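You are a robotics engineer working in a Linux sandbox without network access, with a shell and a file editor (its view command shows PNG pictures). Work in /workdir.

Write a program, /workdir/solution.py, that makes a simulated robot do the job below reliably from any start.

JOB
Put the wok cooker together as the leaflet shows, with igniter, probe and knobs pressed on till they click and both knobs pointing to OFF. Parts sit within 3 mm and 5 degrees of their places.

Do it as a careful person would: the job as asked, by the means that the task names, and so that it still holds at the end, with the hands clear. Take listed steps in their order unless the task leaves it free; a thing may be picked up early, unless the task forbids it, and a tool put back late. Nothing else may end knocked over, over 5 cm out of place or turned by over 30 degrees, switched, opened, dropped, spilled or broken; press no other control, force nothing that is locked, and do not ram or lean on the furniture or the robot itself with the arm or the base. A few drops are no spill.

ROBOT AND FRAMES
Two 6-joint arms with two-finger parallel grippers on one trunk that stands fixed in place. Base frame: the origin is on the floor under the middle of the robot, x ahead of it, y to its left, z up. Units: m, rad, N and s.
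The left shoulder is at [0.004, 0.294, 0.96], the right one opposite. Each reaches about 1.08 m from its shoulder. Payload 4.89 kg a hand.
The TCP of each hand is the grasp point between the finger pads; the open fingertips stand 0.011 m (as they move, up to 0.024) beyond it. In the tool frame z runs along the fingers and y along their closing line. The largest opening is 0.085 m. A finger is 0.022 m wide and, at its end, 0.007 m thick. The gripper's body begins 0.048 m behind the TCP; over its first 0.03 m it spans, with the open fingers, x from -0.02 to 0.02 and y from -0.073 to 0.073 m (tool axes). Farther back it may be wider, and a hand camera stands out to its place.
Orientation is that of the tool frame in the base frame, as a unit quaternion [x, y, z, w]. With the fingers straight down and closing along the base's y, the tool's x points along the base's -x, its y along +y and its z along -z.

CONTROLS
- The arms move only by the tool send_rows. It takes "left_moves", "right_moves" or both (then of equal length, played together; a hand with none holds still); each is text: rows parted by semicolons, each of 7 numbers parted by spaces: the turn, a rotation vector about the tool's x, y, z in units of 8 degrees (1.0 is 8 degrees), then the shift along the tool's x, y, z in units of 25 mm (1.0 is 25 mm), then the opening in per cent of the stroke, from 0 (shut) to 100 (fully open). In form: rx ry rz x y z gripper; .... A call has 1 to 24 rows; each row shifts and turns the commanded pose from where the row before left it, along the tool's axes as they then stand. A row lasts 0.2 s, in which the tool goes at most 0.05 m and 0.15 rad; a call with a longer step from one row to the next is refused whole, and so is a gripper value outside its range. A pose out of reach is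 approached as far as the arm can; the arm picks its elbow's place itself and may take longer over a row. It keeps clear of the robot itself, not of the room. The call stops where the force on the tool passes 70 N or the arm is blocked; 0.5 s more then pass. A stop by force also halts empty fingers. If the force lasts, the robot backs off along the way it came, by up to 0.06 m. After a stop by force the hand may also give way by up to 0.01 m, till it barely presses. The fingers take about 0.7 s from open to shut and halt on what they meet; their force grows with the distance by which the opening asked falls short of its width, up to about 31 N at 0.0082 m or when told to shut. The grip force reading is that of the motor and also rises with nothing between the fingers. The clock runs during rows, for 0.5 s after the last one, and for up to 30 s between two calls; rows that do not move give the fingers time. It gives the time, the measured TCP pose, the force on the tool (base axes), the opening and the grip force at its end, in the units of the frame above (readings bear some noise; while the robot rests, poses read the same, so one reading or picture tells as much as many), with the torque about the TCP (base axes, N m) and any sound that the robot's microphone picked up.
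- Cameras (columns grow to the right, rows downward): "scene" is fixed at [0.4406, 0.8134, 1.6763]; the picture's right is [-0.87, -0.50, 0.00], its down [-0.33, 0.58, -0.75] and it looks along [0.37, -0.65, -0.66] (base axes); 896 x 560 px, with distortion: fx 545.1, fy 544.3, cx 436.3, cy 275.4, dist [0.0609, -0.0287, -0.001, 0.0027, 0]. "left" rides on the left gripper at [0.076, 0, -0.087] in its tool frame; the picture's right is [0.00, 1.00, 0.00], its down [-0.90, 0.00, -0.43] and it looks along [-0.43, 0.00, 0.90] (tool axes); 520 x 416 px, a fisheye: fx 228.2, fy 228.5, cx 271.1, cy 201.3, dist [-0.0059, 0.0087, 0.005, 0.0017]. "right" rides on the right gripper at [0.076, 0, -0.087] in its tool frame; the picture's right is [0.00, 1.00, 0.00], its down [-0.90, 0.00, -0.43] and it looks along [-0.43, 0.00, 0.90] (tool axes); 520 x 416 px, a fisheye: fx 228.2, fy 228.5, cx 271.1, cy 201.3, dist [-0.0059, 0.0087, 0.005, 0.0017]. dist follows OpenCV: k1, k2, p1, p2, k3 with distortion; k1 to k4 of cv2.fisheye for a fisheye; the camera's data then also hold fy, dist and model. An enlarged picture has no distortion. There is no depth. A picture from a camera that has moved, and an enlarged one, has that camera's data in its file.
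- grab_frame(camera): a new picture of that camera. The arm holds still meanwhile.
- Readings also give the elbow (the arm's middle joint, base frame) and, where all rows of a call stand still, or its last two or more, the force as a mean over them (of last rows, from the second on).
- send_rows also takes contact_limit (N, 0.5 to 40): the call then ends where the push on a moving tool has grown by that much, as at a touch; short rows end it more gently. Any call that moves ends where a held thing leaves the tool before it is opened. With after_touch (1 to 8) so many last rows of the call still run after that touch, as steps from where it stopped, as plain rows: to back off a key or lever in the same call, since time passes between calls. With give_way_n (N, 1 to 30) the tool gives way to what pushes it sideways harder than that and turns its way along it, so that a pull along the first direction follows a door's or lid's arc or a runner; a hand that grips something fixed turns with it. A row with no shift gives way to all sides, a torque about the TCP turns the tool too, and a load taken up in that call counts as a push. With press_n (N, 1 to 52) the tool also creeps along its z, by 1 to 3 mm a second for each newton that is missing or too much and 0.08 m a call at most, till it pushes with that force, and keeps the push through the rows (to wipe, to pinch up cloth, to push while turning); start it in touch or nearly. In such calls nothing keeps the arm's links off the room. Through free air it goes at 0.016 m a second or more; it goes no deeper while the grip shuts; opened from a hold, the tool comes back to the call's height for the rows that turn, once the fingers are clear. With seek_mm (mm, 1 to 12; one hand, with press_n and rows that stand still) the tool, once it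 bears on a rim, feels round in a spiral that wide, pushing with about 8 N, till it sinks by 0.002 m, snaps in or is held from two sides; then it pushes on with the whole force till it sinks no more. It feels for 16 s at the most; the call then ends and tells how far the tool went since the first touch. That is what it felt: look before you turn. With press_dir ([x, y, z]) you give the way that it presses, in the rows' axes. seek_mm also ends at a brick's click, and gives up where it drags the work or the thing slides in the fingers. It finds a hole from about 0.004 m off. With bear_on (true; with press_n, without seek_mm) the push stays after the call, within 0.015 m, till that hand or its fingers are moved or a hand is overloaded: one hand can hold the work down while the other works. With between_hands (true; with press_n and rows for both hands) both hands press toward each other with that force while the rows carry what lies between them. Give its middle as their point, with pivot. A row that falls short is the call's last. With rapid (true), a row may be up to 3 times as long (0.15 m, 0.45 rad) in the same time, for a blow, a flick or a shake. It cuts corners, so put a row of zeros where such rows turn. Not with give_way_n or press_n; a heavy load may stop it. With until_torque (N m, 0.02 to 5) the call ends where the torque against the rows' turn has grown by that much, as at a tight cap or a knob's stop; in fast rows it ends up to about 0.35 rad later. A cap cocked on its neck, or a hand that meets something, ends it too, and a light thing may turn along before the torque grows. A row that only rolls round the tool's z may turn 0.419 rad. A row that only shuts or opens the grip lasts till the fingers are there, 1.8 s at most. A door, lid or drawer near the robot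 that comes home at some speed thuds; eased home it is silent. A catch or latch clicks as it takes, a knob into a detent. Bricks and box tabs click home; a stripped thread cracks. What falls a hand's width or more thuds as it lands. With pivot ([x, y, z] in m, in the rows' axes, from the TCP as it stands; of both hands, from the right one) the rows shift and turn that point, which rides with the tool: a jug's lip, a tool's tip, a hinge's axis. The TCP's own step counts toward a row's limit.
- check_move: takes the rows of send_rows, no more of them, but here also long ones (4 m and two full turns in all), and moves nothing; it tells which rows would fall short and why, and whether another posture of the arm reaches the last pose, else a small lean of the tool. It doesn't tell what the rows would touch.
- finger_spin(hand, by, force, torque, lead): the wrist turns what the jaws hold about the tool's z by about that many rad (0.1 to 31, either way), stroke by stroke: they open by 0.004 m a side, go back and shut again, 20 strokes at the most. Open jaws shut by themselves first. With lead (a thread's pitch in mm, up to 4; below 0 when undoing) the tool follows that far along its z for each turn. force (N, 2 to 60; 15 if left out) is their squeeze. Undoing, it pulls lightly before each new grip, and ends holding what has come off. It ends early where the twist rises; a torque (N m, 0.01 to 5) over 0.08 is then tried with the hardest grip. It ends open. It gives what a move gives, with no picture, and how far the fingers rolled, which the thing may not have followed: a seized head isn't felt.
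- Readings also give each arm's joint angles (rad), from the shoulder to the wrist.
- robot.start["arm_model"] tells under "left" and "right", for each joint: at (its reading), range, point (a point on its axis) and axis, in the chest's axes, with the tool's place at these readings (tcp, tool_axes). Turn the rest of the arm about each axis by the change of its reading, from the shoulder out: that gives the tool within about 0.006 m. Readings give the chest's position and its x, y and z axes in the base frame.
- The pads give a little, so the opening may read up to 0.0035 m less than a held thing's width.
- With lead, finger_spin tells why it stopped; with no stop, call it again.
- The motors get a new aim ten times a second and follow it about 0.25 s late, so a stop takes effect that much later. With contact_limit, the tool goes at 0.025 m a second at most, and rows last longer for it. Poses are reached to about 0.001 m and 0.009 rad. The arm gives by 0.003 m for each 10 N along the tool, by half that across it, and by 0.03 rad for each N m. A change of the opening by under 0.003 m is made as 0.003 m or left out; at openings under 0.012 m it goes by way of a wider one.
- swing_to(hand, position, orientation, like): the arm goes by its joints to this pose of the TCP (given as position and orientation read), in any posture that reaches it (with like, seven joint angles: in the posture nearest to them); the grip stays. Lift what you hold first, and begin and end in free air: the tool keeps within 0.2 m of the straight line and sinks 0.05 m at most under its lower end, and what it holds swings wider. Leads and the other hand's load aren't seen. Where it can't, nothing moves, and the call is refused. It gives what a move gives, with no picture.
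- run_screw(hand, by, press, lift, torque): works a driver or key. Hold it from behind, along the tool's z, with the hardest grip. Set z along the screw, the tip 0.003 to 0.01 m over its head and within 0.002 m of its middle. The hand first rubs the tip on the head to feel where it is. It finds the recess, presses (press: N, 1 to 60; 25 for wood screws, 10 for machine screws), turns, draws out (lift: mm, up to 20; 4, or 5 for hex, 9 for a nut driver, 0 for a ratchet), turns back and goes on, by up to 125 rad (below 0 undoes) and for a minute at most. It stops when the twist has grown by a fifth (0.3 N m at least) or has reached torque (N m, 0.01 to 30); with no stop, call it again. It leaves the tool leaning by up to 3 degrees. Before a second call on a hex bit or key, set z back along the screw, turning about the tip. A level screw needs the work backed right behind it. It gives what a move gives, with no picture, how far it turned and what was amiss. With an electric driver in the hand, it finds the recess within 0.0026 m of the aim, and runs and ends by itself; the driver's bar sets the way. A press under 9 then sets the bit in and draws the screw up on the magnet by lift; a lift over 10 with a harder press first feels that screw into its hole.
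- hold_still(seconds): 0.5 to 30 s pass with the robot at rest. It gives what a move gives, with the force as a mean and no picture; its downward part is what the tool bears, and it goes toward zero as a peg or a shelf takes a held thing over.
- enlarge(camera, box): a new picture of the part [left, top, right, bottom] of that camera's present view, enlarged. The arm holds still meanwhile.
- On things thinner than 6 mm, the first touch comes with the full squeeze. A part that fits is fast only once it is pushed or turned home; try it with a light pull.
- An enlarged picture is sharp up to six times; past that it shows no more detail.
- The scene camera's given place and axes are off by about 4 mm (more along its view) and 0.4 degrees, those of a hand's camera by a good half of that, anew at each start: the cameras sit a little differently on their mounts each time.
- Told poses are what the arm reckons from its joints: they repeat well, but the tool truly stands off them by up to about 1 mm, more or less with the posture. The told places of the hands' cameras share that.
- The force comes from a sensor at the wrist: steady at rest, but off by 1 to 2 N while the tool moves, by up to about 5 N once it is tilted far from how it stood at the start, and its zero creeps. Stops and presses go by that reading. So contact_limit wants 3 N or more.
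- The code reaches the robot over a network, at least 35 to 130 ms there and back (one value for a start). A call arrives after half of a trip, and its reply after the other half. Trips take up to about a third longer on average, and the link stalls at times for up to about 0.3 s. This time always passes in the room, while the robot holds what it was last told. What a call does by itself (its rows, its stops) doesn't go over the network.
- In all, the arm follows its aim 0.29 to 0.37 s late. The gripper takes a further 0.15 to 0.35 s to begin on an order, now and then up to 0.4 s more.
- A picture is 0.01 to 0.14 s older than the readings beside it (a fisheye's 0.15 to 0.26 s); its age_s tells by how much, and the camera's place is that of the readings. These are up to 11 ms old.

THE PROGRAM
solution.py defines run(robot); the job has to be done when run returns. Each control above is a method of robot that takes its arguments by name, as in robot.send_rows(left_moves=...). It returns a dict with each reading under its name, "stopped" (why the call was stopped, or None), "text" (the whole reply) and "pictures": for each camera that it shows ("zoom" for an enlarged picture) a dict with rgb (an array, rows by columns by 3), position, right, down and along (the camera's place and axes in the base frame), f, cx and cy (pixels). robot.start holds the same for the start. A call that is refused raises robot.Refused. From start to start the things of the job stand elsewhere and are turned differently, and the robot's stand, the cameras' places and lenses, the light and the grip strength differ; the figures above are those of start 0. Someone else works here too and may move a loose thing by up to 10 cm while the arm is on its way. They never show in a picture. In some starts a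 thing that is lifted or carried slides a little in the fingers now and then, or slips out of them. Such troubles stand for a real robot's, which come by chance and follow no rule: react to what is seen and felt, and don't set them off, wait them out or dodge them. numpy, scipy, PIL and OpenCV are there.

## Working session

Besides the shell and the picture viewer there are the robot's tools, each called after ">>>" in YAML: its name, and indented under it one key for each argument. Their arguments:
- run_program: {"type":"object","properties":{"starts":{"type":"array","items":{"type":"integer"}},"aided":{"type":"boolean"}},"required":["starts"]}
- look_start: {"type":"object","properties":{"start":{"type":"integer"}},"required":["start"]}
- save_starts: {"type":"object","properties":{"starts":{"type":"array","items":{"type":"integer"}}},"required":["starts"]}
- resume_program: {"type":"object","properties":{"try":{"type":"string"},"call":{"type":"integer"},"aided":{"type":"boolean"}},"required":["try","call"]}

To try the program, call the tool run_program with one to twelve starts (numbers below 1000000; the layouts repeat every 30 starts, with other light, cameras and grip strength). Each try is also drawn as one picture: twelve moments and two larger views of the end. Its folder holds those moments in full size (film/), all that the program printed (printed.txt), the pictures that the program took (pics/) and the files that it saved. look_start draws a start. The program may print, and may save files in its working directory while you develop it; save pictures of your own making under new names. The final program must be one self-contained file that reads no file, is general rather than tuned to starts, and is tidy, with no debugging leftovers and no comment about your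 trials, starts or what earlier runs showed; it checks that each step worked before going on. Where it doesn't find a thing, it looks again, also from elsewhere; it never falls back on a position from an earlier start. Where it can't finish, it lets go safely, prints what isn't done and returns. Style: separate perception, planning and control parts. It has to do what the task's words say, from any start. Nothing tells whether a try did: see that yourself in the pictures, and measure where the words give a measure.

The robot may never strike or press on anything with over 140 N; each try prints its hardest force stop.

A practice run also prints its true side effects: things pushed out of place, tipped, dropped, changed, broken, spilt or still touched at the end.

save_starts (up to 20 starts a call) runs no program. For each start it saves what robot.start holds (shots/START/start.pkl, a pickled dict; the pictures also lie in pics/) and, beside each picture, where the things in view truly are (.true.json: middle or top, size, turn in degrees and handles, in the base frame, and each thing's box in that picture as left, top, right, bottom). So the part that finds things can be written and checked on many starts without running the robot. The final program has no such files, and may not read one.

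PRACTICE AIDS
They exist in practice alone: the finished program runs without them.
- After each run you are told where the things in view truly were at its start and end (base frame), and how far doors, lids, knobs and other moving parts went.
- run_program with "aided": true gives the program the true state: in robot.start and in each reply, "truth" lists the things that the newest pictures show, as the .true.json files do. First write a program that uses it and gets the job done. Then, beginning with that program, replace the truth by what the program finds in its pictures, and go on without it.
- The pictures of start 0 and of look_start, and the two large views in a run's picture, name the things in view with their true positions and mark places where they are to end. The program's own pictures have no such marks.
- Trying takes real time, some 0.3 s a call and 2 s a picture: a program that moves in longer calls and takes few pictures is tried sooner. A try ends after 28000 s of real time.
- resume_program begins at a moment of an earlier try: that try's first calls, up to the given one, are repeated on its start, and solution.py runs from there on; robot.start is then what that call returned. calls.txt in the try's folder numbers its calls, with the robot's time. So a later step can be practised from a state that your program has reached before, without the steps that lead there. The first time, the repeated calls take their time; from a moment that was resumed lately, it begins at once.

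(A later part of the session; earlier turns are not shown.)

```bash
cd /workdir; cat src/00_head.py src/10_geometry.py src/20_models.py
```

```text
"""Assemble the wok cooker as its leaflet shows.

Sections: geometry, models, perception, planning, control, and the job itself.
Poses are 4 x 4 matrices in the base frame; lengths are in metres unless a name says mm.
"""
import copy
import itertools
from dataclasses import dataclass
from functools import cached_property, lru_cache

import cv2
import numpy as np
from scipy import ndimage
from scipy.spatial.transform import Rotation

MM = 0.001
DEG = np.pi / 180
EX, EY, UP = np.eye(3)


# ======================================================================================
# Geometry
# ======================================================================================

def unit(v):
    v = np.asarray(v, float)
    return v / np.maximum(np.linalg.norm(v, axis=-1, keepdims=True), 1e-12)


def pose(rotation=None, position=(0, 0, 0)):
    T = np.eye(4)
    if rotation is not None:
        T[:3, :3] = rotation
    T[:3, 3] = position
    return T


def turn(vector):
    """Rotation matrix (or matrices) of a rotation vector."""
    return Rotation.from_rotvec(vector).as_matrix()


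def turn_vector(rotation):
    return Rotation.from_matrix(rotation).as_rotvec()


def turn_onto(a, b):
    """The shortest rotation that takes direction a to direction b."""
    axis = np.cross(a, b)
    if np.linalg.norm(axis) < 1e-9:
        axis = np.cross(a, EX if abs(a[0]) < 0.9 else EY) * 1e-12
    return turn(unit(axis * 1e6) * np.arctan2(np.linalg.norm(axis), np.dot(a, b)))


def inverse(T):
    return np.linalg.inv(T)


def apply(T, points):
    """Points carried by a pose; a stack of poses gives a stack of point sets."""
    if T.ndim == 2:
        return np.asarray(points) @ T[:3, :3].T + T[:3, 3]
    return points @ T[:, :3, :3].transpose(0, 2, 1) + T[:, None, :3, 3]


def shifted(T, offset):
    T = T.copy()
    T[..., :3, 3] += offset
    return T


def turned_about(T, rotation, point):
    return pose(rotation, point - rotation @ point) @ T


def angle_between(a, b):
    return np.arccos(np.clip(np.sum(unit(a) * unit(b), axis=-1), -1, 1))


def poses_from(rotations, positions):
    poses = np.zeros((len(positions), 4, 4))
    poses[:, :3, :3], poses[:, :3, 3], poses[:, 3, 3] = rotations, positions, 1
    return poses


def pose_steps(poses, lever=0.32):
    """The size of each step along a row of poses: its shift, or its turn times a lever if that is more."""
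    shifts = np.linalg.norm(np.diff(poses[:, :3, 3], axis=0), axis=1)
    turns = np.linalg.norm(turn_vector(poses[1:, :3, :3] @ poses[:-1, :3, :3].transpose(0, 2, 1)), axis=1)
    return np.maximum(shifts, lever * turns)


def between(A, B, share):
    return pose(turn(share * turn_vector(B[:3, :3] @ A[:3, :3].T)) @ A[:3, :3], A[:3, 3] + share * (B[:3, 3] - A[:3, 3]))


def lattice(*axes):
    return np.stack(np.meshgrid(*axes, indexing="ij"), -1)


def spaced(low, high, step):
    return np.linspace(low, high, int(np.ceil((high - low) / step - 1e-6)) + 1)


class Solid:
    """A solid made from a counter-clockwise outline (given in mm) and placed by a frame."""

    CELL, MARGIN = 0.25 * MM, 12 * MM

    def __init__(self, outline, frame=None, drawn=None):
        self.outline = np.array(outline, float) * MM
        self.frame = np.eye(4) if frame is None else frame
        self.drawn = range(len(outline)) if drawn is None else drawn  # corners that show as edges
        self.sides = np.roll(self.outline, -1, 0) - self.outline
        self.normals = unit(self.sides[:, ::-1] * [1, -1])
        before = np.roll(self.sides, 1, 0)
        self.convex = before[:, 0] * self.sides[:, 1] >= before[:, 1] * self.sides[:, 0]

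    def open_sides(self):
        return range(len(self.outline))

    @cached_property
    def table(self):
        """Signed distance to the outline on a grid."""
        low, high = self.outline.min(0) - self.MARGIN, self.outline.max(0) + self.MARGIN
        p = lattice(*(np.arange(a, b, self.CELL) for a, b in zip(low, high)))
        distance, inside = np.full(p.shape[:2], np.inf), np.zeros(p.shape[:2], bool)
        for i, (a, side) in enumerate(zip(self.outline, self.sides)):
            d = p - a
            if i in self.open_sides():
                along = np.clip(d @ side / (side @ side), 0, 1)
                distance = np.minimum(distance, np.linalg.norm(d - along[..., None] * side, axis=-1))
            if side[1]:
                inside ^= ((d[..., 1] < 0) != (d[..., 1] < side[1])) & (d[..., 0] < d[..., 1] * side[0] / side[1])
        return low, np.where(inside, -distance, distance).astype(np.float32)

    def flat_distance(self, u, v):
        low, table = self.table
        u, v = (u - low[0]) / self.CELL, (v - low[1]) / self.CELL
        i, j = np.clip(u, 0, table.shape[0] - 1), np.clip(v, 0, table.shape[1] - 1)
        near = table[(i + 0.5).astype(np.intp), (j + 0.5).astype(np.intp)]
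        return near + np.sqrt((u - i) ** 2 + (v - j) ** 2) * (0.9 * self.CELL)

    def placed(self, T):
        moved = copy.copy(self)
        moved.frame = T @ self.frame
        return moved

    def local(self, points):
        return (points - self.frame[:3, 3]) @ self.frame[:3, :3]

    def crossing(self, starts, heading):
        """How far rays run till they enter and till they leave the solid's bounding box."""
        ends = (self.box[:, None] - self.local(starts)) / (heading @ self.frame[:3, :3] + 1e-12)
        return ends.min(0).max(1), ends.max(0).min(1)


class Lathe(Solid):
    """The outline (r, z) swept round the z axis."""

    @cached_property
    def box(self):
        (_, bottom), (radius, top) = self.outline.min(0), self.outline.max(0)
        return np.array([(-radius, -radius, bottom), (radius, radius, top)])

    def open_sides(self):
        return [i for i, (a, side) in enumerate(zip(self.outline, self.sides)) if a[0] > 0 or side[0]]

    def distance(self, points):
        p = self.local(points)
        return self.flat_distance(np.sqrt(p[..., 0] ** 2 + p[..., 1] ** 2) + 1e-6, p[..., 2])

    @staticmethod
    def swept(rz, angle):
        rz = np.broadcast_to(rz, (len(angle), 2))
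        return np.stack([rz[:, 0] * np.cos(angle), rz[:, 0] * np.sin(angle), rz[:, 1]], 1)

    def creases(self, step):
        """Edge samples as (point, tangent, normals of the two faces, convex)."""
        for i in self.drawn:
            if self.outline[i, 0] > 0:
                n = int(np.clip(2 * np.pi * self.outline[i, 0] / step, 8, 160))
                a = (np.arange(n) + 0.5) * 2 * np.pi / n
                yield (self.swept(self.outline[i], a), self.swept([1, 0], a + np.pi / 2),
                       self.swept(self.normals[i - 1], a), self.swept(self.normals[i], a), self.convex[i])

    def limbs(self, eye, step):
        """Samples of the lines where the round sides turn away from the eye."""
        e = self.local(eye)
        for i, (a, side, n) in enumerate(zip(self.outline, self.sides, self.normals)):
            length = np.linalg.norm(side)
            if n[0] < 0.3 or length < 2.5 * MM or i not in self.drawn:
                continue
            c = (n[0] * a[0] - n[1] * (e[2] - a[1])) / (n[0] * np.hypot(e[0], e[1]) + 1e-9)
            if abs(c) < 1:
                count = int(length / step) + 1
                rz = np.tile(a + side * ((np.arange(count) + 0.5) / count)[:, None], (2, 1))
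                angle = np.arctan2(e[1], e[0]) + np.repeat([-1, 1], count) * np.arccos(c)
                yield self.swept(rz, angle), self.swept(side / length, angle), self.swept(n, angle)

    def skin(self, step):
        for i in self.open_sides():
            a, side = self.outline[i], self.sides[i]
            for t in spaced(0, 1, step / np.linalg.norm(side))[:-1]:
                rz = a + t * side
                angle = spaced(0, 2 * np.pi, step / max(rz[0], 1e-4))[:-1]
                yield self.swept(rz, angle)


class Prism(Solid):
    """The outline (x, z) drawn out along y to a thickness (in mm)."""

    def __init__(self, outline, thickness, frame=None, drawn=None):
        super().__init__(outline, frame, drawn)
        self.half = thickness * MM / 2
        self.box = np.insert([self.outline.min(0), self.outline.max(0)], 1, [-self.half, self.half], axis=1)

    def distance(self, points):
        p = self.local(points)
        a, b = self.flat_distance(p[..., 0], p[..., 2]), np.abs(p[..., 1]) - self.half
        return np.minimum(np.maximum(a, b), 0) + np.sqrt(np.maximum(a, 0) ** 2 + np.maximum(b, 0) ** 2)

    @staticmethod
    def lifted(xz, y, count):
        xz = np.broadcast_to(xz, (count, 2))
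        return np.stack([xz[:, 0], np.broadcast_to(y, count), xz[:, 1]], 1)

    def creases(self, step):
        for i in self.drawn:
            a, side = self.outline[i], self.sides[i]
            n = int(2 * self.half / step) + 1
            t = (np.arange(n) + 0.5) / n
            yield (self.lifted(a, (2 * t - 1) * self.half, n), np.tile(EY, (n, 1)),
                   self.lifted(self.normals[i - 1], 0, n), self.lifted(self.normals[i], 0, n), self.convex[i])
            if (i + 1) % len(self.outline) in self.drawn:
                n = int(np.linalg.norm(side) / step) + 1
                t = (np.arange(n) + 0.5) / n
                for sign in (-1, 1):
                    yield (self.lifted(a + t[:, None] * side, sign * self.half, n), self.lifted(unit(side), 0, n),
                           self.lifted(self.normals[i], 0, n), np.tile(sign * EY, (n, 1)), True)

    def limbs(self, eye, step):
        return ()

    def skin(self, step):
        rim = np.vstack([a + side * spaced(0, 1, step / np.linalg.norm(side))[:-1, None]
                         for a, side in zip(self.outline, self.sides)])
        for y in spaced(-self.half, self.half, step):
            yield self.lifted(rim, y, len(rim))
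        face = lattice(*(spaced(a, b, step) for a, b in zip(self.outline.min(0), self.outline.max(0)))).reshape(-1, 2)
        face = face[self.flat_distance(*face.T) < -step / 3]
        for y in (-self.half, self.half):
            yield self.lifted(face, y, len(face))


def block(x0, x1, width, z0, z1, frame=None, drawn=None):
    return Prism([(x0, z0), (x1, z0), (x1, z1), (x0, z1)], width, frame, drawn)


def line_mark(corners, normal=UP, closed=True):
    """A mark on a surface, as straight pieces (from, to, surface normal) between corners given in mm."""
    corners = np.array(corners, float) * MM
    pieces = list(zip(corners, np.roll(corners, -1, 0)))
    return [(a, b, np.array(normal, float)) for a, b in (pieces if closed else pieces[:-1])]


def bar_mark(x0, x1, y, width, z):
    return line_mark([(x0, y - width / 2, z), (x1, y - width / 2, z), (x1, y + width / 2, z), (x0, y + width / 2, z)])


def round_mark(x, y, z, radius):
    return line_mark([(x + radius * np.cos(a), y + radius * np.sin(a), z) for a in np.arange(24) * 15 * DEG])


def girdle_mark(z, radius):
    """A line round the side of a cylinder."""
    return [(a, b, unit((a + b) * [1, 1, 0])) for a, b, _ in round_mark(0, 0, z, radius)]


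class Shape:
    """A union of solids with marks on it."""

    def __init__(self, solids, marks=()):
        self.solids, self.marks = solids, list(marks)
        self._creases, self._skins = {}, {}

    def distance(self, points):
        return np.minimum.reduce([solid.distance(points) for solid in self.solids])

    def skin(self, step):
        """Points spread over the surface."""
        if step not in self._skins:
            points = np.vstack([apply(s.frame, p) for s in self.solids for p in s.skin(step)])
            self._skins[step] = points[self.distance(points) > -0.6 * MM]
        return self._skins[step]

    @cached_property
    def bounds(self):
        points = self.skin(8 * MM)
        return points.min(0), points.max(0)

    @cached_property
    def middle(self):
        return (self.bounds[0] + self.bounds[1]) / 2

    @cached_property
    def radius(self):
        return np.linalg.norm(self.skin(8 * MM) - self.middle, axis=1).max()

    def creases(self, step):
        if step not in self._creases:
            rows = []
            for s in self.solids:
                R = s.frame[:3, :3].T
                rows += [(apply(s.frame, p), t @ R, a @ R, b @ R, np.full(len(p), convex))
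                         for p, t, a, b, convex in s.creases(step)]
            for a, b, normal in self.marks:
                n = int(np.linalg.norm(b - a) / step) + 1
                normals = np.tile(normal, (n, 1))
                rows.append((a + (b - a) * ((np.arange(n) + 0.5) / n)[:, None], np.tile(unit(b - a), (n, 1)),
                             normals, normals, np.full(n, False)))
            self._creases[step] = [np.concatenate(column) for column in zip(*rows)]
        return self._creases[step]

    def edges(self, eye, step):
        """Edge samples for an eye: points, tangents, outward directions, which face it, which are its contour."""
        points, tangents, a, b, convex = self.creases(step)
        sight = unit(eye - points)
        front_a, front_b = np.sum(a * sight, 1) > 0.03, np.sum(b * sight, 1) > 0.03
        rows = [(points, tangents, unit(a + b), np.where(convex, front_a | front_b, front_a & front_b),
                 convex & (front_a != front_b))]
        for s in self.solids:
            R = s.frame[:3, :3].T
            rows += [(apply(s.frame, p), t @ R, n @ R, np.full(len(p), True), np.full(len(p), True))
                     for p, t, n in s.limbs(eye, step)]
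        return [np.concatenate(column) for column in zip(*rows)]

    def blocks(self, starts, end):
        """Which of the straight paths from starts to the end run into the shape."""
        heading, length = unit(end - starts), np.linalg.norm(end - starts, axis=1)
        hit = np.zeros(len(starts), bool)
        for solid in self.solids:
            t, limit = solid.crossing(starts, heading)
            t, limit = np.maximum(t, 0), np.minimum(limit, length)
            live = np.flatnonzero((t < limit) & ~hit)
            while len(live):
                d = solid.distance(starts[live] + heading[live] * t[live, None])
                hit[live] = d < 0
                t[live] += np.maximum(d, 1.5 * MM)
                live = live[(d >= 0) & (t[live] < limit[live])]
        return hit


# ======================================================================================
# Models: the gripper, the cooker and its parts (outlines in mm)
# ======================================================================================

STROKE = 85.3 * MM
DOWN = np.diag([-1.0, 1.0, -1.0])  # fingers straight down, camera towards the robot


def fingertip(opening):
    """How far the fingertips stand beyond the TCP; they swing on parallel links."""
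    return np.sqrt((57.15 * MM) ** 2 - (opening / 2 - 6 * MM) ** 2) - 32.75 * MM


def finger_corners(opening):
    """Convex pieces, as corners in the tool frame, that hide things from the hand's own camera."""
    h, tip = opening / 2 / MM, fingertip(opening) / MM
    pieces = [lattice([-20, 20], [-26, 26], [-75, -50])]
    for side in (-1, 1):
        knuckle = lattice([-17, 17], [side * (h + 2), side * (h + 34)], [tip - 57, tip - 38])
        pieces += [lattice([-11, 11], [side * h, side * (h + 6.5)], [tip - 38, tip - 1]),
                   lattice([-8, 8], [side * h, side * (h + 13)], [tip - 43, tip - 7]),
                   np.vstack([knuckle, lattice([-20, 20], [side * 5, side * 75], [-80, -75])])]
    return [piece.reshape(-1, 3) * MM for piece in pieces]


@lru_cache(None)
def hand_spheres(opening):
    """Spheres (x, y, z, radius, clearance wished for) in the tool frame that cover the gripper and its camera."""
    h, tip = opening / 2 / MM, fingertip(opening) / MM
    groups = [([0], [-20, 0, 20], [-68, -90], [21], [8]),
              ([0], [0], [-112, -140, -170, -200], [42], [15]),
              ([-45], [-8, 8], [-95, -112], [16], [12]),
              ([78], [-8, 8], [-98], [23], [12]),
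              ([52], [0], [-115], [18], [12])]
    for side in (-1, 1):
        pad = [side * (h + 3.25)]
        groups += [([-11, -4, 4, 11], [side * h, side * (h + 6.5)], [tip], [0], [2.2]),
                   ([-7.75, 0, 7.75], pad, [tip - 4], [3.25], [3]),
                   ([-7.75, 0, 7.75], pad, tip - np.arange(8.5, 37, 5.2), [3.25], [3]),
                   ([-2.5, 2.5], [side * (h + 6.7)], tip - np.arange(13, 40, 8), [6], [3]),
                   ([-8, 8], [side * (h + 10), side * (h + 24)], [tip - 48], [9.5], [5]),
                   ([-9, 9], [side * (h / 2 + 11), side * (0.7 * h + 32)], [tip / 2 - 61], [11], [6]),
                   ([-8, 8], [side * (0.4 * h + 44)], [-86], [13], [8])]
    return np.vstack([lattice(*group).reshape(-1, 5) for group in groups]) * MM


class Wire(Shape):
    """Marks alone."""
    middle, radius = np.zeros(3), 0.05


def open_hand_sights():
    """Edges of the open gripper that its camera always sees, in the tool frame."""
    marks = []
    for s in (-1, 1):
        lines = [[(11, 44.13, 3), (11, 44.13, -26.17), (11, 49.23, -26.17), (11, 49.23, 3)],
                 [(11, 44.13, -26.17), (7, 44.13, -26.17)], [(-11, 42.63, -25), (-11, 42.63, 1)],
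                 [(4, 42.63, 11.25), (-3, 42.63, 11.25)],
                 [(9, 1, -49.42), (9, 8, -47.53), (9, 15.7, -47.53), (9, 15.7, -50.5)]]
        for line in lines:
            marks += line_mark(np.array(line) * (1, s, 1), unit((1, 0, -1)), closed=False)
    return Wire([], marks)


def on_cooker(x=0.0, y=0.0, z=0.0, yaw=0.0):
    """A pose in the cooker's frame (mm, degrees): origin on its top under the burner, x away from the knobs."""
    return pose(turn(UP * yaw * DEG), np.array([x, y, z]) * MM)


COOKER_HEIGHT = 62 * MM
PIN_Y, STEP_Z, STEM_X, STEM_Y, SOCKET_R = 28.5, 17, -152, 40, 116
SOCKET_YAWS = (45, -45, 135, -135)


def cooker_shape():
    solids = [block(-178, 121, 249, -62, 0, drawn=[]),
              Lathe([(0, 0), (50, 0), (50, 10), (48, 12), (37.5, 12), (37.5, STEP_Z - 2), (35.5, STEP_Z),
                     (11, STEP_Z), (11, 27.5), (9.5, 29), (0, 29)])]
    marks = []
    for s in (-1, 1):
        solids += [Lathe([(0, STEP_Z), (2.1, STEP_Z), (2.1, 28.2), (1.4, 28.9), (0, 28.9)],
                         on_cooker(0, s * PIN_Y), drawn=[1, 2]),
                   Lathe([(0, 0), (3, 0), (3, 13.1), (2.1, 14), (0, 14)], on_cooker(STEM_X, s * STEM_Y), drawn=[1, 2])]
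        marks += round_mark(0, s * PIN_Y, STEP_Z, 6) + bar_mark(-131.5, -124.5, s * STEM_Y, 3, 0.2)
    for yaw in SOCKET_YAWS:
        frame = on_cooker(yaw=yaw) @ on_cooker(SOCKET_R)
        solids.append(block(-25.6, 25.6, 27.2, 0, 7, frame, drawn=[0, 1]))
        rims = bar_mark(-25.6, 25.6, 0, 27.2, 9) + bar_mark(-22.6, 22.6, 0, 21.2, 7)
        marks += [(apply(frame, a), apply(frame, b), normal) for a, b, normal in rims]
    return Shape(solids, marks)


COOKER = cooker_shape()
PLUG = Shape([Lathe([(2.2, 0), (7, 0), (7, 19.7), (2.7, 22.8), (1.2, 22.8), (1.2, 27.7), (0, 27.7), (0, 13), (2.2, 13)],
                    drawn=range(6))], girdle_mark(13, 7))
BOWL = Shape([Lathe([(50.8, 0), (86, 0), (86, 15.7), (82.9, 15.7), (82.9, 5.5), (50.8, 2.2)])])
BRASS_CROWN = Shape([Lathe([(11.6, 0), (19, 0), (19, 21.6), (11.6, 21.6)])])
GREY_CROWN = Shape([Lathe([(38.2, 0), (57, 0), (57, 19.6), (38.2, 19.6)])])
CAP = Shape([Lathe([(0, 0), (11, 0), (11, 6.8), (19.5, 6.8), (19.5, 13.8), (10, 15.7), (0, 16)], drawn=[1, 3, 4])])
SPIGOT_END = Wire([], [(a, b, -normal) for a, b, normal in round_mark(0, 0, 0, 9.3)])
RING = Shape([Lathe([(58, 0), (61.4, 0), (61.4, 11.6), (40, 11.6), (40, 6.3), (58, 6.3)], drawn=[1, 2, 3, 4])])
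SUPPORT = Shape([block(-22, 22, 20, 0, 13.5),
                 Prism([(-18, 13.5), (12, 13.5), (18, 45.5), (66, 48.5), (66, 54.5), (0, 63.6), (-10, 63.6)], 12)])
KNOB = Shape([Lathe([(0, 0), (19, 0), (19, 7.5), (0, 7.5)]), block(-17.7, 17.7, 13.7, 7.5, 23.8)],
             bar_mark(0, 17.2, 0, 4, 24.1))
```

```bash
cd /workdir; cat src/25_colours.py src/27_kinds.py src/30_edges.py
```

```text
# ======================================================================================
# Perception: colours
# ======================================================================================

def ramp(value, low, high):
    return np.clip((value - low) / (high - low), 0, 1)


def lead(view, a, b):
    """By what share colour channel a leads channel b."""
    first, second = view.smooth[..., a], view.smooth[..., b]
    return (first - second) / (first + second + 20)


def green(view):
    return ramp(lead(view, 1, 0), 0.10, 0.18) * ramp(lead(view, 1, 2), 0.0, 0.05)


def copper(view):
    over_blue = lead(view, 0, 2)
    return ramp(over_blue, 0.1, 0.22) * ramp(lead(view, 0, 1) / over_blue.clip(0.05), 0.22, 0.32)


def brass(view):
    return ramp(lead(view, 1, 2), 0.15, 0.28) * ramp(lead(view, 1, 0), 0.2, 0.12) * ramp(lead(view, 0, 1), 0.22, 0.16)


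def pale(view):
    return ramp(view.smooth.min(2) / view.smooth.max(2).clip(1), 0.6, 0.75) * ramp(view.smooth.min(2), 50, 90)


def white(view):
    value = view.smooth.min(2)
    contrast = value / (view.surroundings(value, cv2.MORPH_OPEN, 0.035) + 10)
    bright = value / min(view.level, 165) + 0.3 * ramp(contrast, 1.3, 1.7)
    return ramp(bright, 0.75, 1.3) * (0.3 + 0.7 * ramp(contrast, 1.05, 1.45))


def grey(view):
    return ramp(lead(view, 1, 0), 0.18, 0.1) * ramp(lead(view, 0, 2), 0.2, 0.1)


def shade(view):
    """Brightness as a share of that of the surroundings."""
    value = view.smooth.max(2)
    return value / (view.surroundings(value, cv2.MORPH_CLOSE, 0.07) + 1)


def black(view):
    dark = ramp(view.smooth.max(2) / view.level, 1.05, 0.65) * (0.55 + 0.45 * ramp(view.likeness(shade), 0.9, 0.5))
    return view.surroundings(dark * view.likeness(grey), cv2.MORPH_CLOSE, 0.0075)


def glossy_black(view):
    """Black that mirrors the lights or a board: on a board, any grey and the deepest green are taken for it."""
    on_board = view.surroundings(view.likeness(green), cv2.MORPH_CLOSE, 0.05)
    mirrored = np.maximum(view.likeness(grey), ramp(view.likeness(shade), 0.42, 0.3))
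    return np.maximum(view.likeness(black), on_board * mirrored)


# ======================================================================================
# Models: how each kind of part looks, rests, is gripped and is seated
# ======================================================================================

PAD_HALF, PAD_HOLD = 11 * MM, 5 * MM  # half a pad's width; how far behind its tip it mostly bears
LEANS = (0, 12, -12, 24, -24, 36, -36, 48, -48, 60, -60)


@dataclass
class Grip:
    tool: np.ndarray  # the tool's pose in the part's frame
    width: float
    cost: float


def grip_at(point, approach, closing, width, cost, across=0.0, behind=0.0):
    """Both ways round of a grip that has a given place of the pad (across it, behind its tip) at a point."""
    for side in (1, -1):
        R = np.column_stack([side * np.cross(closing, approach), side * closing, approach])
        offset = np.array([side * across, 0, fingertip(width) - behind])
        yield Grip(pose(R, point - R @ offset), width, cost)


def leaning_pad(lean, lowest, top):
    """For a pad that leans about y and reaches down to lowest (mm): its approach, its tip's height, and the x,
    counted from its tip's middle, of points spread over the share of it that lies below top (mm)."""
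    approach = turn(EY * lean) @ -UP
    pad = lattice(spaced(-PAD_HALF, PAD_HALF, 0.5 * MM), spaced(-0.03, 0, 0.5 * MM)).reshape(-1, 2)
    pad = pad @ [np.cross(EY, approach), approach]
    height = lowest * MM - pad[:, 2].min()
    return approach, height, pad[pad[:, 2] + height < top * MM, 0]


def top_grips(width, lowest, top, leans=LEANS, cost=0.0, heading=0):
    """Grips from above across the middle of a part, closing along its y turned by heading (mm, degrees)."""
    R = turn(UP * heading * DEG)
    for lean in np.array(leans) * DEG:
        approach, height, engaged = leaning_pad(lean, lowest, top)
        yield from grip_at(R @ [-engaged.mean(), 0, height], R @ approach, R @ EY, width * MM, cost + 0.5 * lean ** 2)


def wall_grips(inner, outer, lowest, top):
    """Grips from above on a ring's wall (mm)."""
    for lean in np.array(LEANS[:7]) * DEG:
        approach, height, engaged = leaning_pad(lean, lowest, top)
        face = np.sqrt((inner * MM) ** 2 - (np.ptp(engaged) / 2) ** 2)
        point = np.array([-(engaged.min() + engaged.max()) / 2, (face + outer * MM) / 2, height])
        yield from grip_at(point, approach, EY, outer * MM - face, 0.9 * lean ** 2)


def plug_grips():
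    """Across the sleeve, mostly slanting between side and tip, so that one grip serves it lying and standing;
    from its tip; and end to end, for one that lies against something."""
    for slant in np.array([-45, -30, -15, 0, 15, 25, 35, 45, 55]) * DEG:
        along = 1.7 * MM + 2 * PAD_HALF * np.cos(slant) if slant > 0 else -13 * MM * np.sin(slant)
        approach = -np.cos(slant) * EX - np.sin(slant) * UP
        yield from grip_at(np.array([-5.3 * MM, 0, along]), approach, EY, 14 * MM, 0.3, PAD_HALF if slant > 0 else -PAD_HALF)
    yield from top_grips(14, 4, 19.7, (0, 15, 30))
    for across in (0, 7, -7):
        yield from grip_at(np.array([-4.5, 0, 13.85]) * MM, -EX, UP, 27.7 * MM, 1.0, across * MM)


def support_grips():
    """On the blade, above the foot or along the arm; lying on its back, by the arm's end; on its side, across the post."""
    for (x, z, behind), leans, cost in (((4, 46, 12), np.arange(-75, 76, 12.5), 0), ((32, 53, 7), (25, 37.5, 50, 62.5), 1)):
        for lean in np.array(leans) * DEG:
            for grip in grip_at(np.array([x, 0, z]) * MM, turn(EY * lean) @ -UP, EY, 12 * MM, cost + 0.5 * lean ** 2,
                                behind=behind * MM):
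                grip.cost += 0.7 * (grip.tool[0, 0] > 0)  # from that side the arm hides the foot from the camera
                yield grip
    for lean in np.arange(85, 165, 15) * DEG:
        yield from grip_at(np.array([42, 0, 52]) * MM, turn(EY * lean) @ -UP, EY, 12 * MM, 1.0, behind=8 * MM)
    slant = turn(EY * 9.85 * DEG)
    for lean, z in ((42, 26), (50, 27.5), (60, 29), (70, 30), (90, 31), (110, 35), (130, 40)):
        for side in (1, -1):
            point = np.array([0.174 * z - 5.3, side * (5 - PAD_HALF / MM * abs(np.cos(lean * DEG))), z]) * MM
            yield from grip_at(point, slant @ turn(EX * side * lean * DEG) @ -UP, slant @ EX, 30 * MM, 1.0)


@dataclass(eq=False)
class Kind:
    name: str
    shape: Shape
    colour: object   # its likeness function; None for bare steel, which is found by its edges alone
    rests: tuple     # attitudes in which it may lie, as rotation vectors in degrees
    grips: list
    round: bool = True
    spots: tuple = ()  # (colour, points in mm) that tell it from similar things
    sides: tuple = ()  # the attitudes besides upright in which it may be put down, on its way to being turned upright

    def shows_heading(self, poses):
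        """Whether its spots, if it has any, face up."""
        return (poses[..., 2, 2] > 0.3) | (not self.spots)


def knob_grips():
    """On the bar; across the skirt for one that has tipped over."""
    yield from (*top_grips(13.7, 9.5, 23.8), *top_grips(13.7, 14, 23.8, cost=0.6), *top_grips(35.4, 11, 23.8, cost=0.5, heading=90))
    for closing, leans in ((EX, range(75, 286, 15)), (EY, (75, 95, 120, -75, -95, -120))):
        for lean in leans:
            yield from grip_at(4.5 * MM * UP, turn(closing * lean * DEG) @ -UP, closing, 38 * MM, 1.0, behind=7 * MM)


def across_grips(width, lowest, top):
    """Across a round part; the shallower grips serve where the deep ones lack room."""
    return [grip for k, low in enumerate(lowest) for grip in top_grips(width, low, top, cost=0.7 * k)]


def underside_grips(width, height, lowest, top):
    """Across a round part that lies upside down; from the slanting ones the hand can swing it over (mm)."""
    flip = pose(turn(EX * np.pi), height * MM * UP)
    return [Grip(flip @ grip.tool, grip.width, 1.0) for grip in top_grips(width, lowest, top, (0, 25, 40, 47, 61))]


def both_ways(axis, degrees):
    return tuple(tuple(sign * degrees * axis) for sign in (1, -1))


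UPRIGHT, ON_SIDE, UPSIDE_DOWN = (0, 0, 0), (0, 90, 0), (180, 0, 0)
SUPPORT_SIDES = ((0, -103.5, 0), *both_ways(EX, 94.5))
KNOB_SIDES = (*both_ways(EX, 126.7), *both_ways(EY, 94.6))
IGNITER = Kind("igniter", PLUG, white, (ON_SIDE, UPRIGHT), list(plug_grips()), sides=(ON_SIDE,))
PROBE = Kind("flame probe", PLUG, copper, (ON_SIDE, UPRIGHT), list(plug_grips()), sides=(ON_SIDE,))
DRIP_BOWL = Kind("drip bowl", BOWL, None, (UPRIGHT,), list(wall_grips(82.9, 86, 6.8, 15.7)))
SMALL_CROWN = Kind("brass crown", BRASS_CROWN, brass, (UPRIGHT, (0, 30, 0), ON_SIDE),
                   across_grips(38, (7, 13), 21.6) + underside_grips(38, 21.6, 5, 21.6), sides=(ON_SIDE, (0, 25, 0)))
LARGE_CROWN = Kind("grey crown", GREY_CROWN, None, (UPRIGHT,), list(wall_grips(38.2, 57, 8, 19.6)))
FLAME_CAP = Kind("flame cap", CAP, black, (UPRIGHT, (0, 28, 0), UPSIDE_DOWN),
                 across_grips(39, (5, 8), 13.8) + underside_grips(39, 16, 1.7, 9.2), sides=((0, 73, 0), UPSIDE_DOWN))
FLAME_RING = Kind("flame ring", RING, black, (UPRIGHT,), list(wall_grips(40, 61.4, 5.5, 11.6)))
FINGER = Kind("support finger", SUPPORT, black, (UPRIGHT, (0, 48, 0), *SUPPORT_SIDES), list(support_grips()),
              round=False, sides=SUPPORT_SIDES)
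GAS_KNOB = Kind("knob", KNOB, glossy_black,
                (UPRIGHT, *both_ways(EX, 30), *both_ways(EY, 30), *KNOB_SIDES, UPSIDE_DOWN),
                list(knob_grips()), round=False, spots=((white, [(x, 0, 24) for x in (2, 6, 10, 15)]),),
                sides=(*KNOB_SIDES, *both_ways(EX, 35), *both_ways(EY, 30)))


@dataclass(eq=False)
class Seat:
    kind: Kind
    place: np.ndarray  # the part's pose in the cooker's frame
    entry: float       # over how many mm it is guided on its way down
    clicks: bool = False
    host: Kind = None  # the part that bears it, if the cooker itself does not
    drop: float = 0.0  # by how many mm the fingers may meet the host before the part does


LEAFLET = (
    [Seat(IGNITER, on_cooker(0, PIN_Y, STEP_Z), 12, True), Seat(PROBE, on_cooker(0, -PIN_Y, STEP_Z), 12, True)],
    [Seat(DRIP_BOWL, on_cooker(), 12)],
    [Seat(SMALL_CROWN, on_cooker(z=STEP_Z), 12), Seat(LARGE_CROWN, on_cooker(z=12), 5)],
    [Seat(FLAME_CAP, on_cooker(z=32), 6.8, host=SMALL_CROWN, drop=1),
     Seat(FLAME_RING, on_cooker(z=25.6), 6, host=LARGE_CROWN, drop=3)],
    [Seat(FINGER, on_cooker(yaw=yaw) @ on_cooker(SOCKET_R, yaw=180), 9) for yaw in SOCKET_YAWS],
    [Seat(GAS_KNOB, on_cooker(STEM_X, side * STEM_Y), 14, True) for side in (1, -1)],
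)
# ======================================================================================
# Perception: pictures and edge fitting
# ======================================================================================

def camera_pose(picture):
    axes = np.column_stack([picture["right"], picture["down"], picture["along"]])
    return pose(Rotation.from_matrix(axes).as_matrix(), picture["position"])


class View:
    """An undistorted picture with its camera's pose and the things that hide part of it."""

    def __init__(self, picture, camera, hand=None, distance=0.2):
        self.rgb = picture["rgb"]
        self.f, self.centre = picture["f"], np.array([picture["cx"], picture["cy"]], float)
        self.size = np.array(self.rgb.shape[1::-1])
        self.camera = camera
        self.hand = hand  # (tool pose, opening) of the gripper in the picture
        self.distance = distance  # to what is looked at
        self.maps = {}

    @property
    def eye(self):
        return self.camera[:3, 3]

    @cached_property
    def smooth(self):
        return cv2.GaussianBlur(self.rgb.astype(np.float32), (0, 0), 0.7)

    @cached_property
    def level(self):
        """The picture's usual brightness."""
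        return np.percentile(self.smooth.max(2), 60)

    def surroundings(self, image, operation, width):
        """The image with all that is narrower than width (m) closed or opened away."""
        size = int(np.clip(width * self.f / self.distance, 5, 301)) | 1
        return cv2.morphologyEx(cv2.medianBlur(image, 3), operation, np.ones((size, size), np.uint8))

    def likeness(self, colour, slack=0.0):
        """How much each pixel, or the best one within slack (m) of it, has the colour."""
        if (colour, slack) not in self.maps:
            size = int(2 * slack * self.f / self.distance) | 1
            self.maps[colour, slack] = (cv2.dilate(self.likeness(colour), np.ones((size, size), np.uint8)) * self.clear
                                        if slack else colour(self).astype(np.float32))
        return self.maps[colour, slack]

    def cells(self, points):
        """Rows and columns of the pixels nearest to the points."""
        index = np.clip(self.project(points)[0] + 0.5, 0, self.size - 1).astype(np.intp)
        return index[..., 1], index[..., 0]

    def edge_field(self, blur):
        """Edge strength as a complex number whose angle is twice that of the gradient; blur is in metres."""
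        if blur not in self.maps:
            image = np.log(self.smooth + 20)
            doubled = np.mean((cv2.Sobel(image, -1, 1, 0) + 1j * cv2.Sobel(image, -1, 0, 1)) ** 2, 2)
            doubled *= self.clear / (np.abs(doubled) + 0.15)
            sigma = max(blur * self.f / self.distance, 0.8)
            field = cv2.GaussianBlur(np.dstack([doubled.real, doubled.imag]).astype(np.float32), (0, 0), sigma)
            self.maps[blur] = field.view(np.complex64)[..., 0] * np.float32(np.hypot(1, sigma / 1.5))
        return self.maps[blur]

    def project(self, points):
        p = (points - self.eye) @ self.camera[:3, :3]
        depth = np.maximum(p[..., 2], 1e-3)
        return p[..., :2] * (self.f / depth)[..., None] + self.centre, depth

    @cached_property
    def clear(self):
        """1 where the gripper does not stand in the picture."""
        mask = np.ones(self.rgb.shape[:2], np.uint8)
        if self.hand is not None:
            tool, opening = self.hand
            for corners in finger_corners(opening):
                pixels = np.clip(self.project(apply(tool, corners))[0], -4000, 4000)
                cv2.fillConvexPoly(mask, cv2.convexHull(np.int32(pixels.round())), 0)
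        mask[[0, -1]], mask[:, [0, -1]] = 0, 0
        return cv2.erode(mask, np.ones((5, 5), np.uint8))

    def shows(self, pixels):
        index = np.clip(pixels + 0.5, 0, self.size - 1).astype(np.intp)
        return self.clear[index[..., 1], index[..., 0]] > 0

    @staticmethod
    def sample(image, pixels):
        """Bilinear samples of an image at pixels of any leading shape."""
        rows = np.float32(pixels.reshape(len(pixels), -1, 2))
        values = cv2.remap(image, rows, None, cv2.INTER_LINEAR, borderMode=cv2.BORDER_REPLICATE)
        return values.reshape(pixels.shape[:-1] + image.shape[2:])


@dataclass
class Traces:
    """A model's edge samples in one view, each with the likeliest picture edges across it."""
    points: np.ndarray     # base frame
    normals: np.ndarray    # in the picture, pointing off the model
    gain: np.ndarray       # pixels along the normal per metre of movement of the point
    scale: np.ndarray      # pixels per metre
    contour: np.ndarray
    offsets: np.ndarray    # pixels from the sample to each candidate edge
    strengths: np.ndarray  # 0 to 1
    plain: np.ndarray      # the strengths with no regard to colour


def visible_edges(shape, T, view, step, blockers=()):
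    """The model's edge samples that the view shows: points, tangents, outward directions, contour flags."""
    eye = apply(inverse(T), view.eye)
    points, tangents, outward, facing, contour = shape.edges(eye, step)
    index = np.flatnonzero(facing & view.shows(view.project(apply(T, points))[0]))
    starts = points[index] + outward[index] * 0.5 * MM + unit(eye - points[index]) * 0.5 * MM
    index = index[~shape.blocks(starts, eye)]
    for other, place in blockers:
        starts = apply(inverse(place) @ T, points[index] + unit(eye - points[index]) * 2.5 * MM)
        index = index[~other.blocks(starts, apply(inverse(place), view.eye))]
    R = T[:3, :3].T
    return apply(T, points[index]), tangents[index] @ R, outward[index] @ R, contour[index]


def trace_edges(shape, T, view, step, reach, blockers=(), colour=None):
    """Look for picture edges within reach (m) across the model's edges; a contour must leave the colour."""
    points, tangents, outward, contour = visible_edges(shape, T, view, step, blockers)
    if len(points) < 4:
        return None
    pixels, depth = view.project(points)
    along = unit(view.project(points + tangents * 1e-4)[0] - pixels)
    normals = along[:, ::-1] * [1, -1]
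    normals *= np.where(np.sum(normals * (view.project(points + outward * 1e-4)[0] - pixels), 1) < 0, -1, 1)[:, None]
    scale = view.f / depth
    in_camera = np.column_stack([normals, -np.sum(normals * (pixels - view.centre), 1) / view.f])
    gain = in_camera @ view.camera[:3, :3].T * scale[:, None]

    span = int(np.clip(reach * np.median(scale), 3, 60)) + 3
    across = np.arange(-span, span + 1)
    length = np.linspace(-1, 1, 5) * np.clip(0.4 * step * np.median(scale), 1.5, 4)
    grid = (pixels[:, None, None] + across[:, None, None] * normals[:, None, None]
            + length[:, None] * along[:, None, None])
    profile = view.sample(view.smooth, grid).mean(2)
    slope = np.linalg.norm(profile[:, 2:] - profile[:, :-2], axis=2)
    level = ndimage.uniform_filter1d(profile.mean(2), 5, axis=1)[:, 2:-2]
    before, here, after = slope[:, :-2], slope[:, 1:-1], slope[:, 2:]
    contrast = here / (level + 25)
    strength = np.where((here >= before) & (here > after), contrast ** 2 / (contrast ** 2 + 0.13 ** 2), 0)
    plain = strength = strength * view.shows(grid[:, 2:-2, 2])
    if colour is not None:
        likeness = view.sample(view.likeness(colour), grid).mean(2)
        drop = likeness[:, :-4] - likeness[:, 4:]
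        strength = plain * np.where(contour[:, None], np.clip(0.35 + 2 * drop, 0.1, 1), 0.6)
    place = across[2:-2] + 0.5 * (before - after) / np.minimum(before - 2 * here + after, -1e-6)
    best = np.argsort(-strength * np.exp(-0.5 * (across[2:-2] / span) ** 2), axis=1)[:, :4]
    return Traces(points, normals, gain, scale, contour,
                  *(np.take_along_axis(values, best, 1) for values in (place.clip(-span, span), strength, plain)))


def solve_traces(jacobian, offsets, strengths, widths, information, prior_offset):
    """Robust least squares for the parameter step that brings the samples onto picture edges."""
    step = np.zeros(jacobian.shape[1])
    for width in widths:
        residual = offsets - (jacobian @ step)[:, None]
        weight = strengths * np.exp(-0.5 * (residual / width[:, None]) ** 2)
        weight /= weight.sum(1, keepdims=True) + 0.15
        weight /= (3 * width[:, None]) ** 2
        normal = (jacobian.T * weight.sum(1)) @ jacobian + information
        step = np.linalg.solve(normal, jacobian.T @ np.sum(weight * offsets, 1) + information @ prior_offset)
    return step


@dataclass
class Fit:
    pose: np.ndarray
    support: float = 0.0  # share of the visible model edges that lie on picture edges
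    contour: float = 0.0  # the same for its contour alone
    outline: float = 0.0  # the same again, with no regard to colour
    count: int = 0  #DEV

    @property
    def quality(self):
        return self.support + self.contour


def fit_pose(shape, T, views, reaches, spread, prior=None, axes=np.eye(3), about=None, blockers=(), colour=None,
             density=90):
    """Refine a pose so that the shape's edges lie on the pictures' edges.

    reaches are the search widths of the rounds. spread gives the standard deviations (m, rad) of the prior pose,
    each one number or three along the axes, at the point about (the shape's middle if left out). Each view may
    slide a little, as arm poses are not exact.
    """
    prior, about = T if prior is None else prior, shape.middle if about is None else about
    step = round(float(np.clip(2 * np.pi * shape.radius / density, 1.2 * MM, 8 * MM)), 4)
    deviations = np.concatenate([np.broadcast_to(s, 3) for s in spread])
    slide_deviation = 0.45 * MM if len(views) > 1 else 1e-7
    information = np.diag(np.concatenate([deviations, np.full(2 * len(views), slide_deviation)]) ** -2.0)
    slides = np.zeros(2 * len(views))
    for reach in reaches:
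        middle = apply(T, about)
        rows = []
        for k, view in enumerate(views):
            traces = trace_edges(shape, T, view, step, reach, blockers, colour)
            if traces is not None:
                jacobian = np.zeros((len(traces.points), len(information)))
                jacobian[:, :3] = traces.gain @ axes
                jacobian[:, 3:6] = np.cross(traces.points - middle, traces.gain) @ axes
                jacobian[:, 6 + 2 * k:8 + 2 * k] = traces.normals * traces.scale[:, None]
                rows.append((jacobian, traces.offsets - (jacobian[:, 6:] @ slides)[:, None], traces.strengths,
                             traces.plain, traces.scale, traces.contour))
        if not rows:
            return Fit(T)
        jacobian, offsets, strengths, plain, scale, contour = (np.concatenate(column) for column in zip(*rows))
        widths = [np.maximum(reach * scale * share, 0.6) for share in (0.6, 0.6, 0.45, 0.35, 0.25, 0.2, 0.15, 0.15)]
        to_prior = np.concatenate([(apply(prior, about) - middle) @ axes,
                                   turn_vector(prior[:3, :3] @ T[:3, :3].T) @ axes, -slides])
        change = solve_traces(jacobian, offsets, strengths, widths, information, to_prior)
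        T = shifted(turned_about(T, turn(axes @ change[3:6]), middle), axes @ change[:3])
        slides += change[6:]
    miss = (offsets - (jacobian @ change)[:, None]) / np.maximum(0.3 * MM * scale, 0.8)[:, None]
    agreements = np.max([strengths, plain] * np.exp(-0.5 * miss ** 2), axis=2)
    return Fit(T, agreements[0].mean(), *agreements[:, contour].sum(1) / max(contour.sum(), 1), len(contour))  #DEV
    return Fit(T, agreements[0].mean(), *agreements[:, contour].sum(1) / max(contour.sum(), 1))


def calibrate_mount(picture, told_mount):
    """The camera's true pose on its hand, from a picture of the open fingers; None if they cannot be made out."""
    sights, view = open_hand_sights(), View(picture, told_mount)

    def fit_from(T, reaches):
        return fit_pose(sights, T, [view], np.array(reaches) * MM, (4 * MM, 0.005), np.eye(4), density=240)

    rough = [fit_from(pose(None, np.array(offset) * MM), (4, 2.5, 1.2))
             for offset in itertools.product((-4, 0, 4), (-2.5, 2.5), (-4, 0, 4))]
    best = fit_from(max(rough, key=lambda fit: fit.support).pose, (1, 0.7, 0.5))
    return inverse(best.pose) @ told_mount if best.support > 0.6 else None
```

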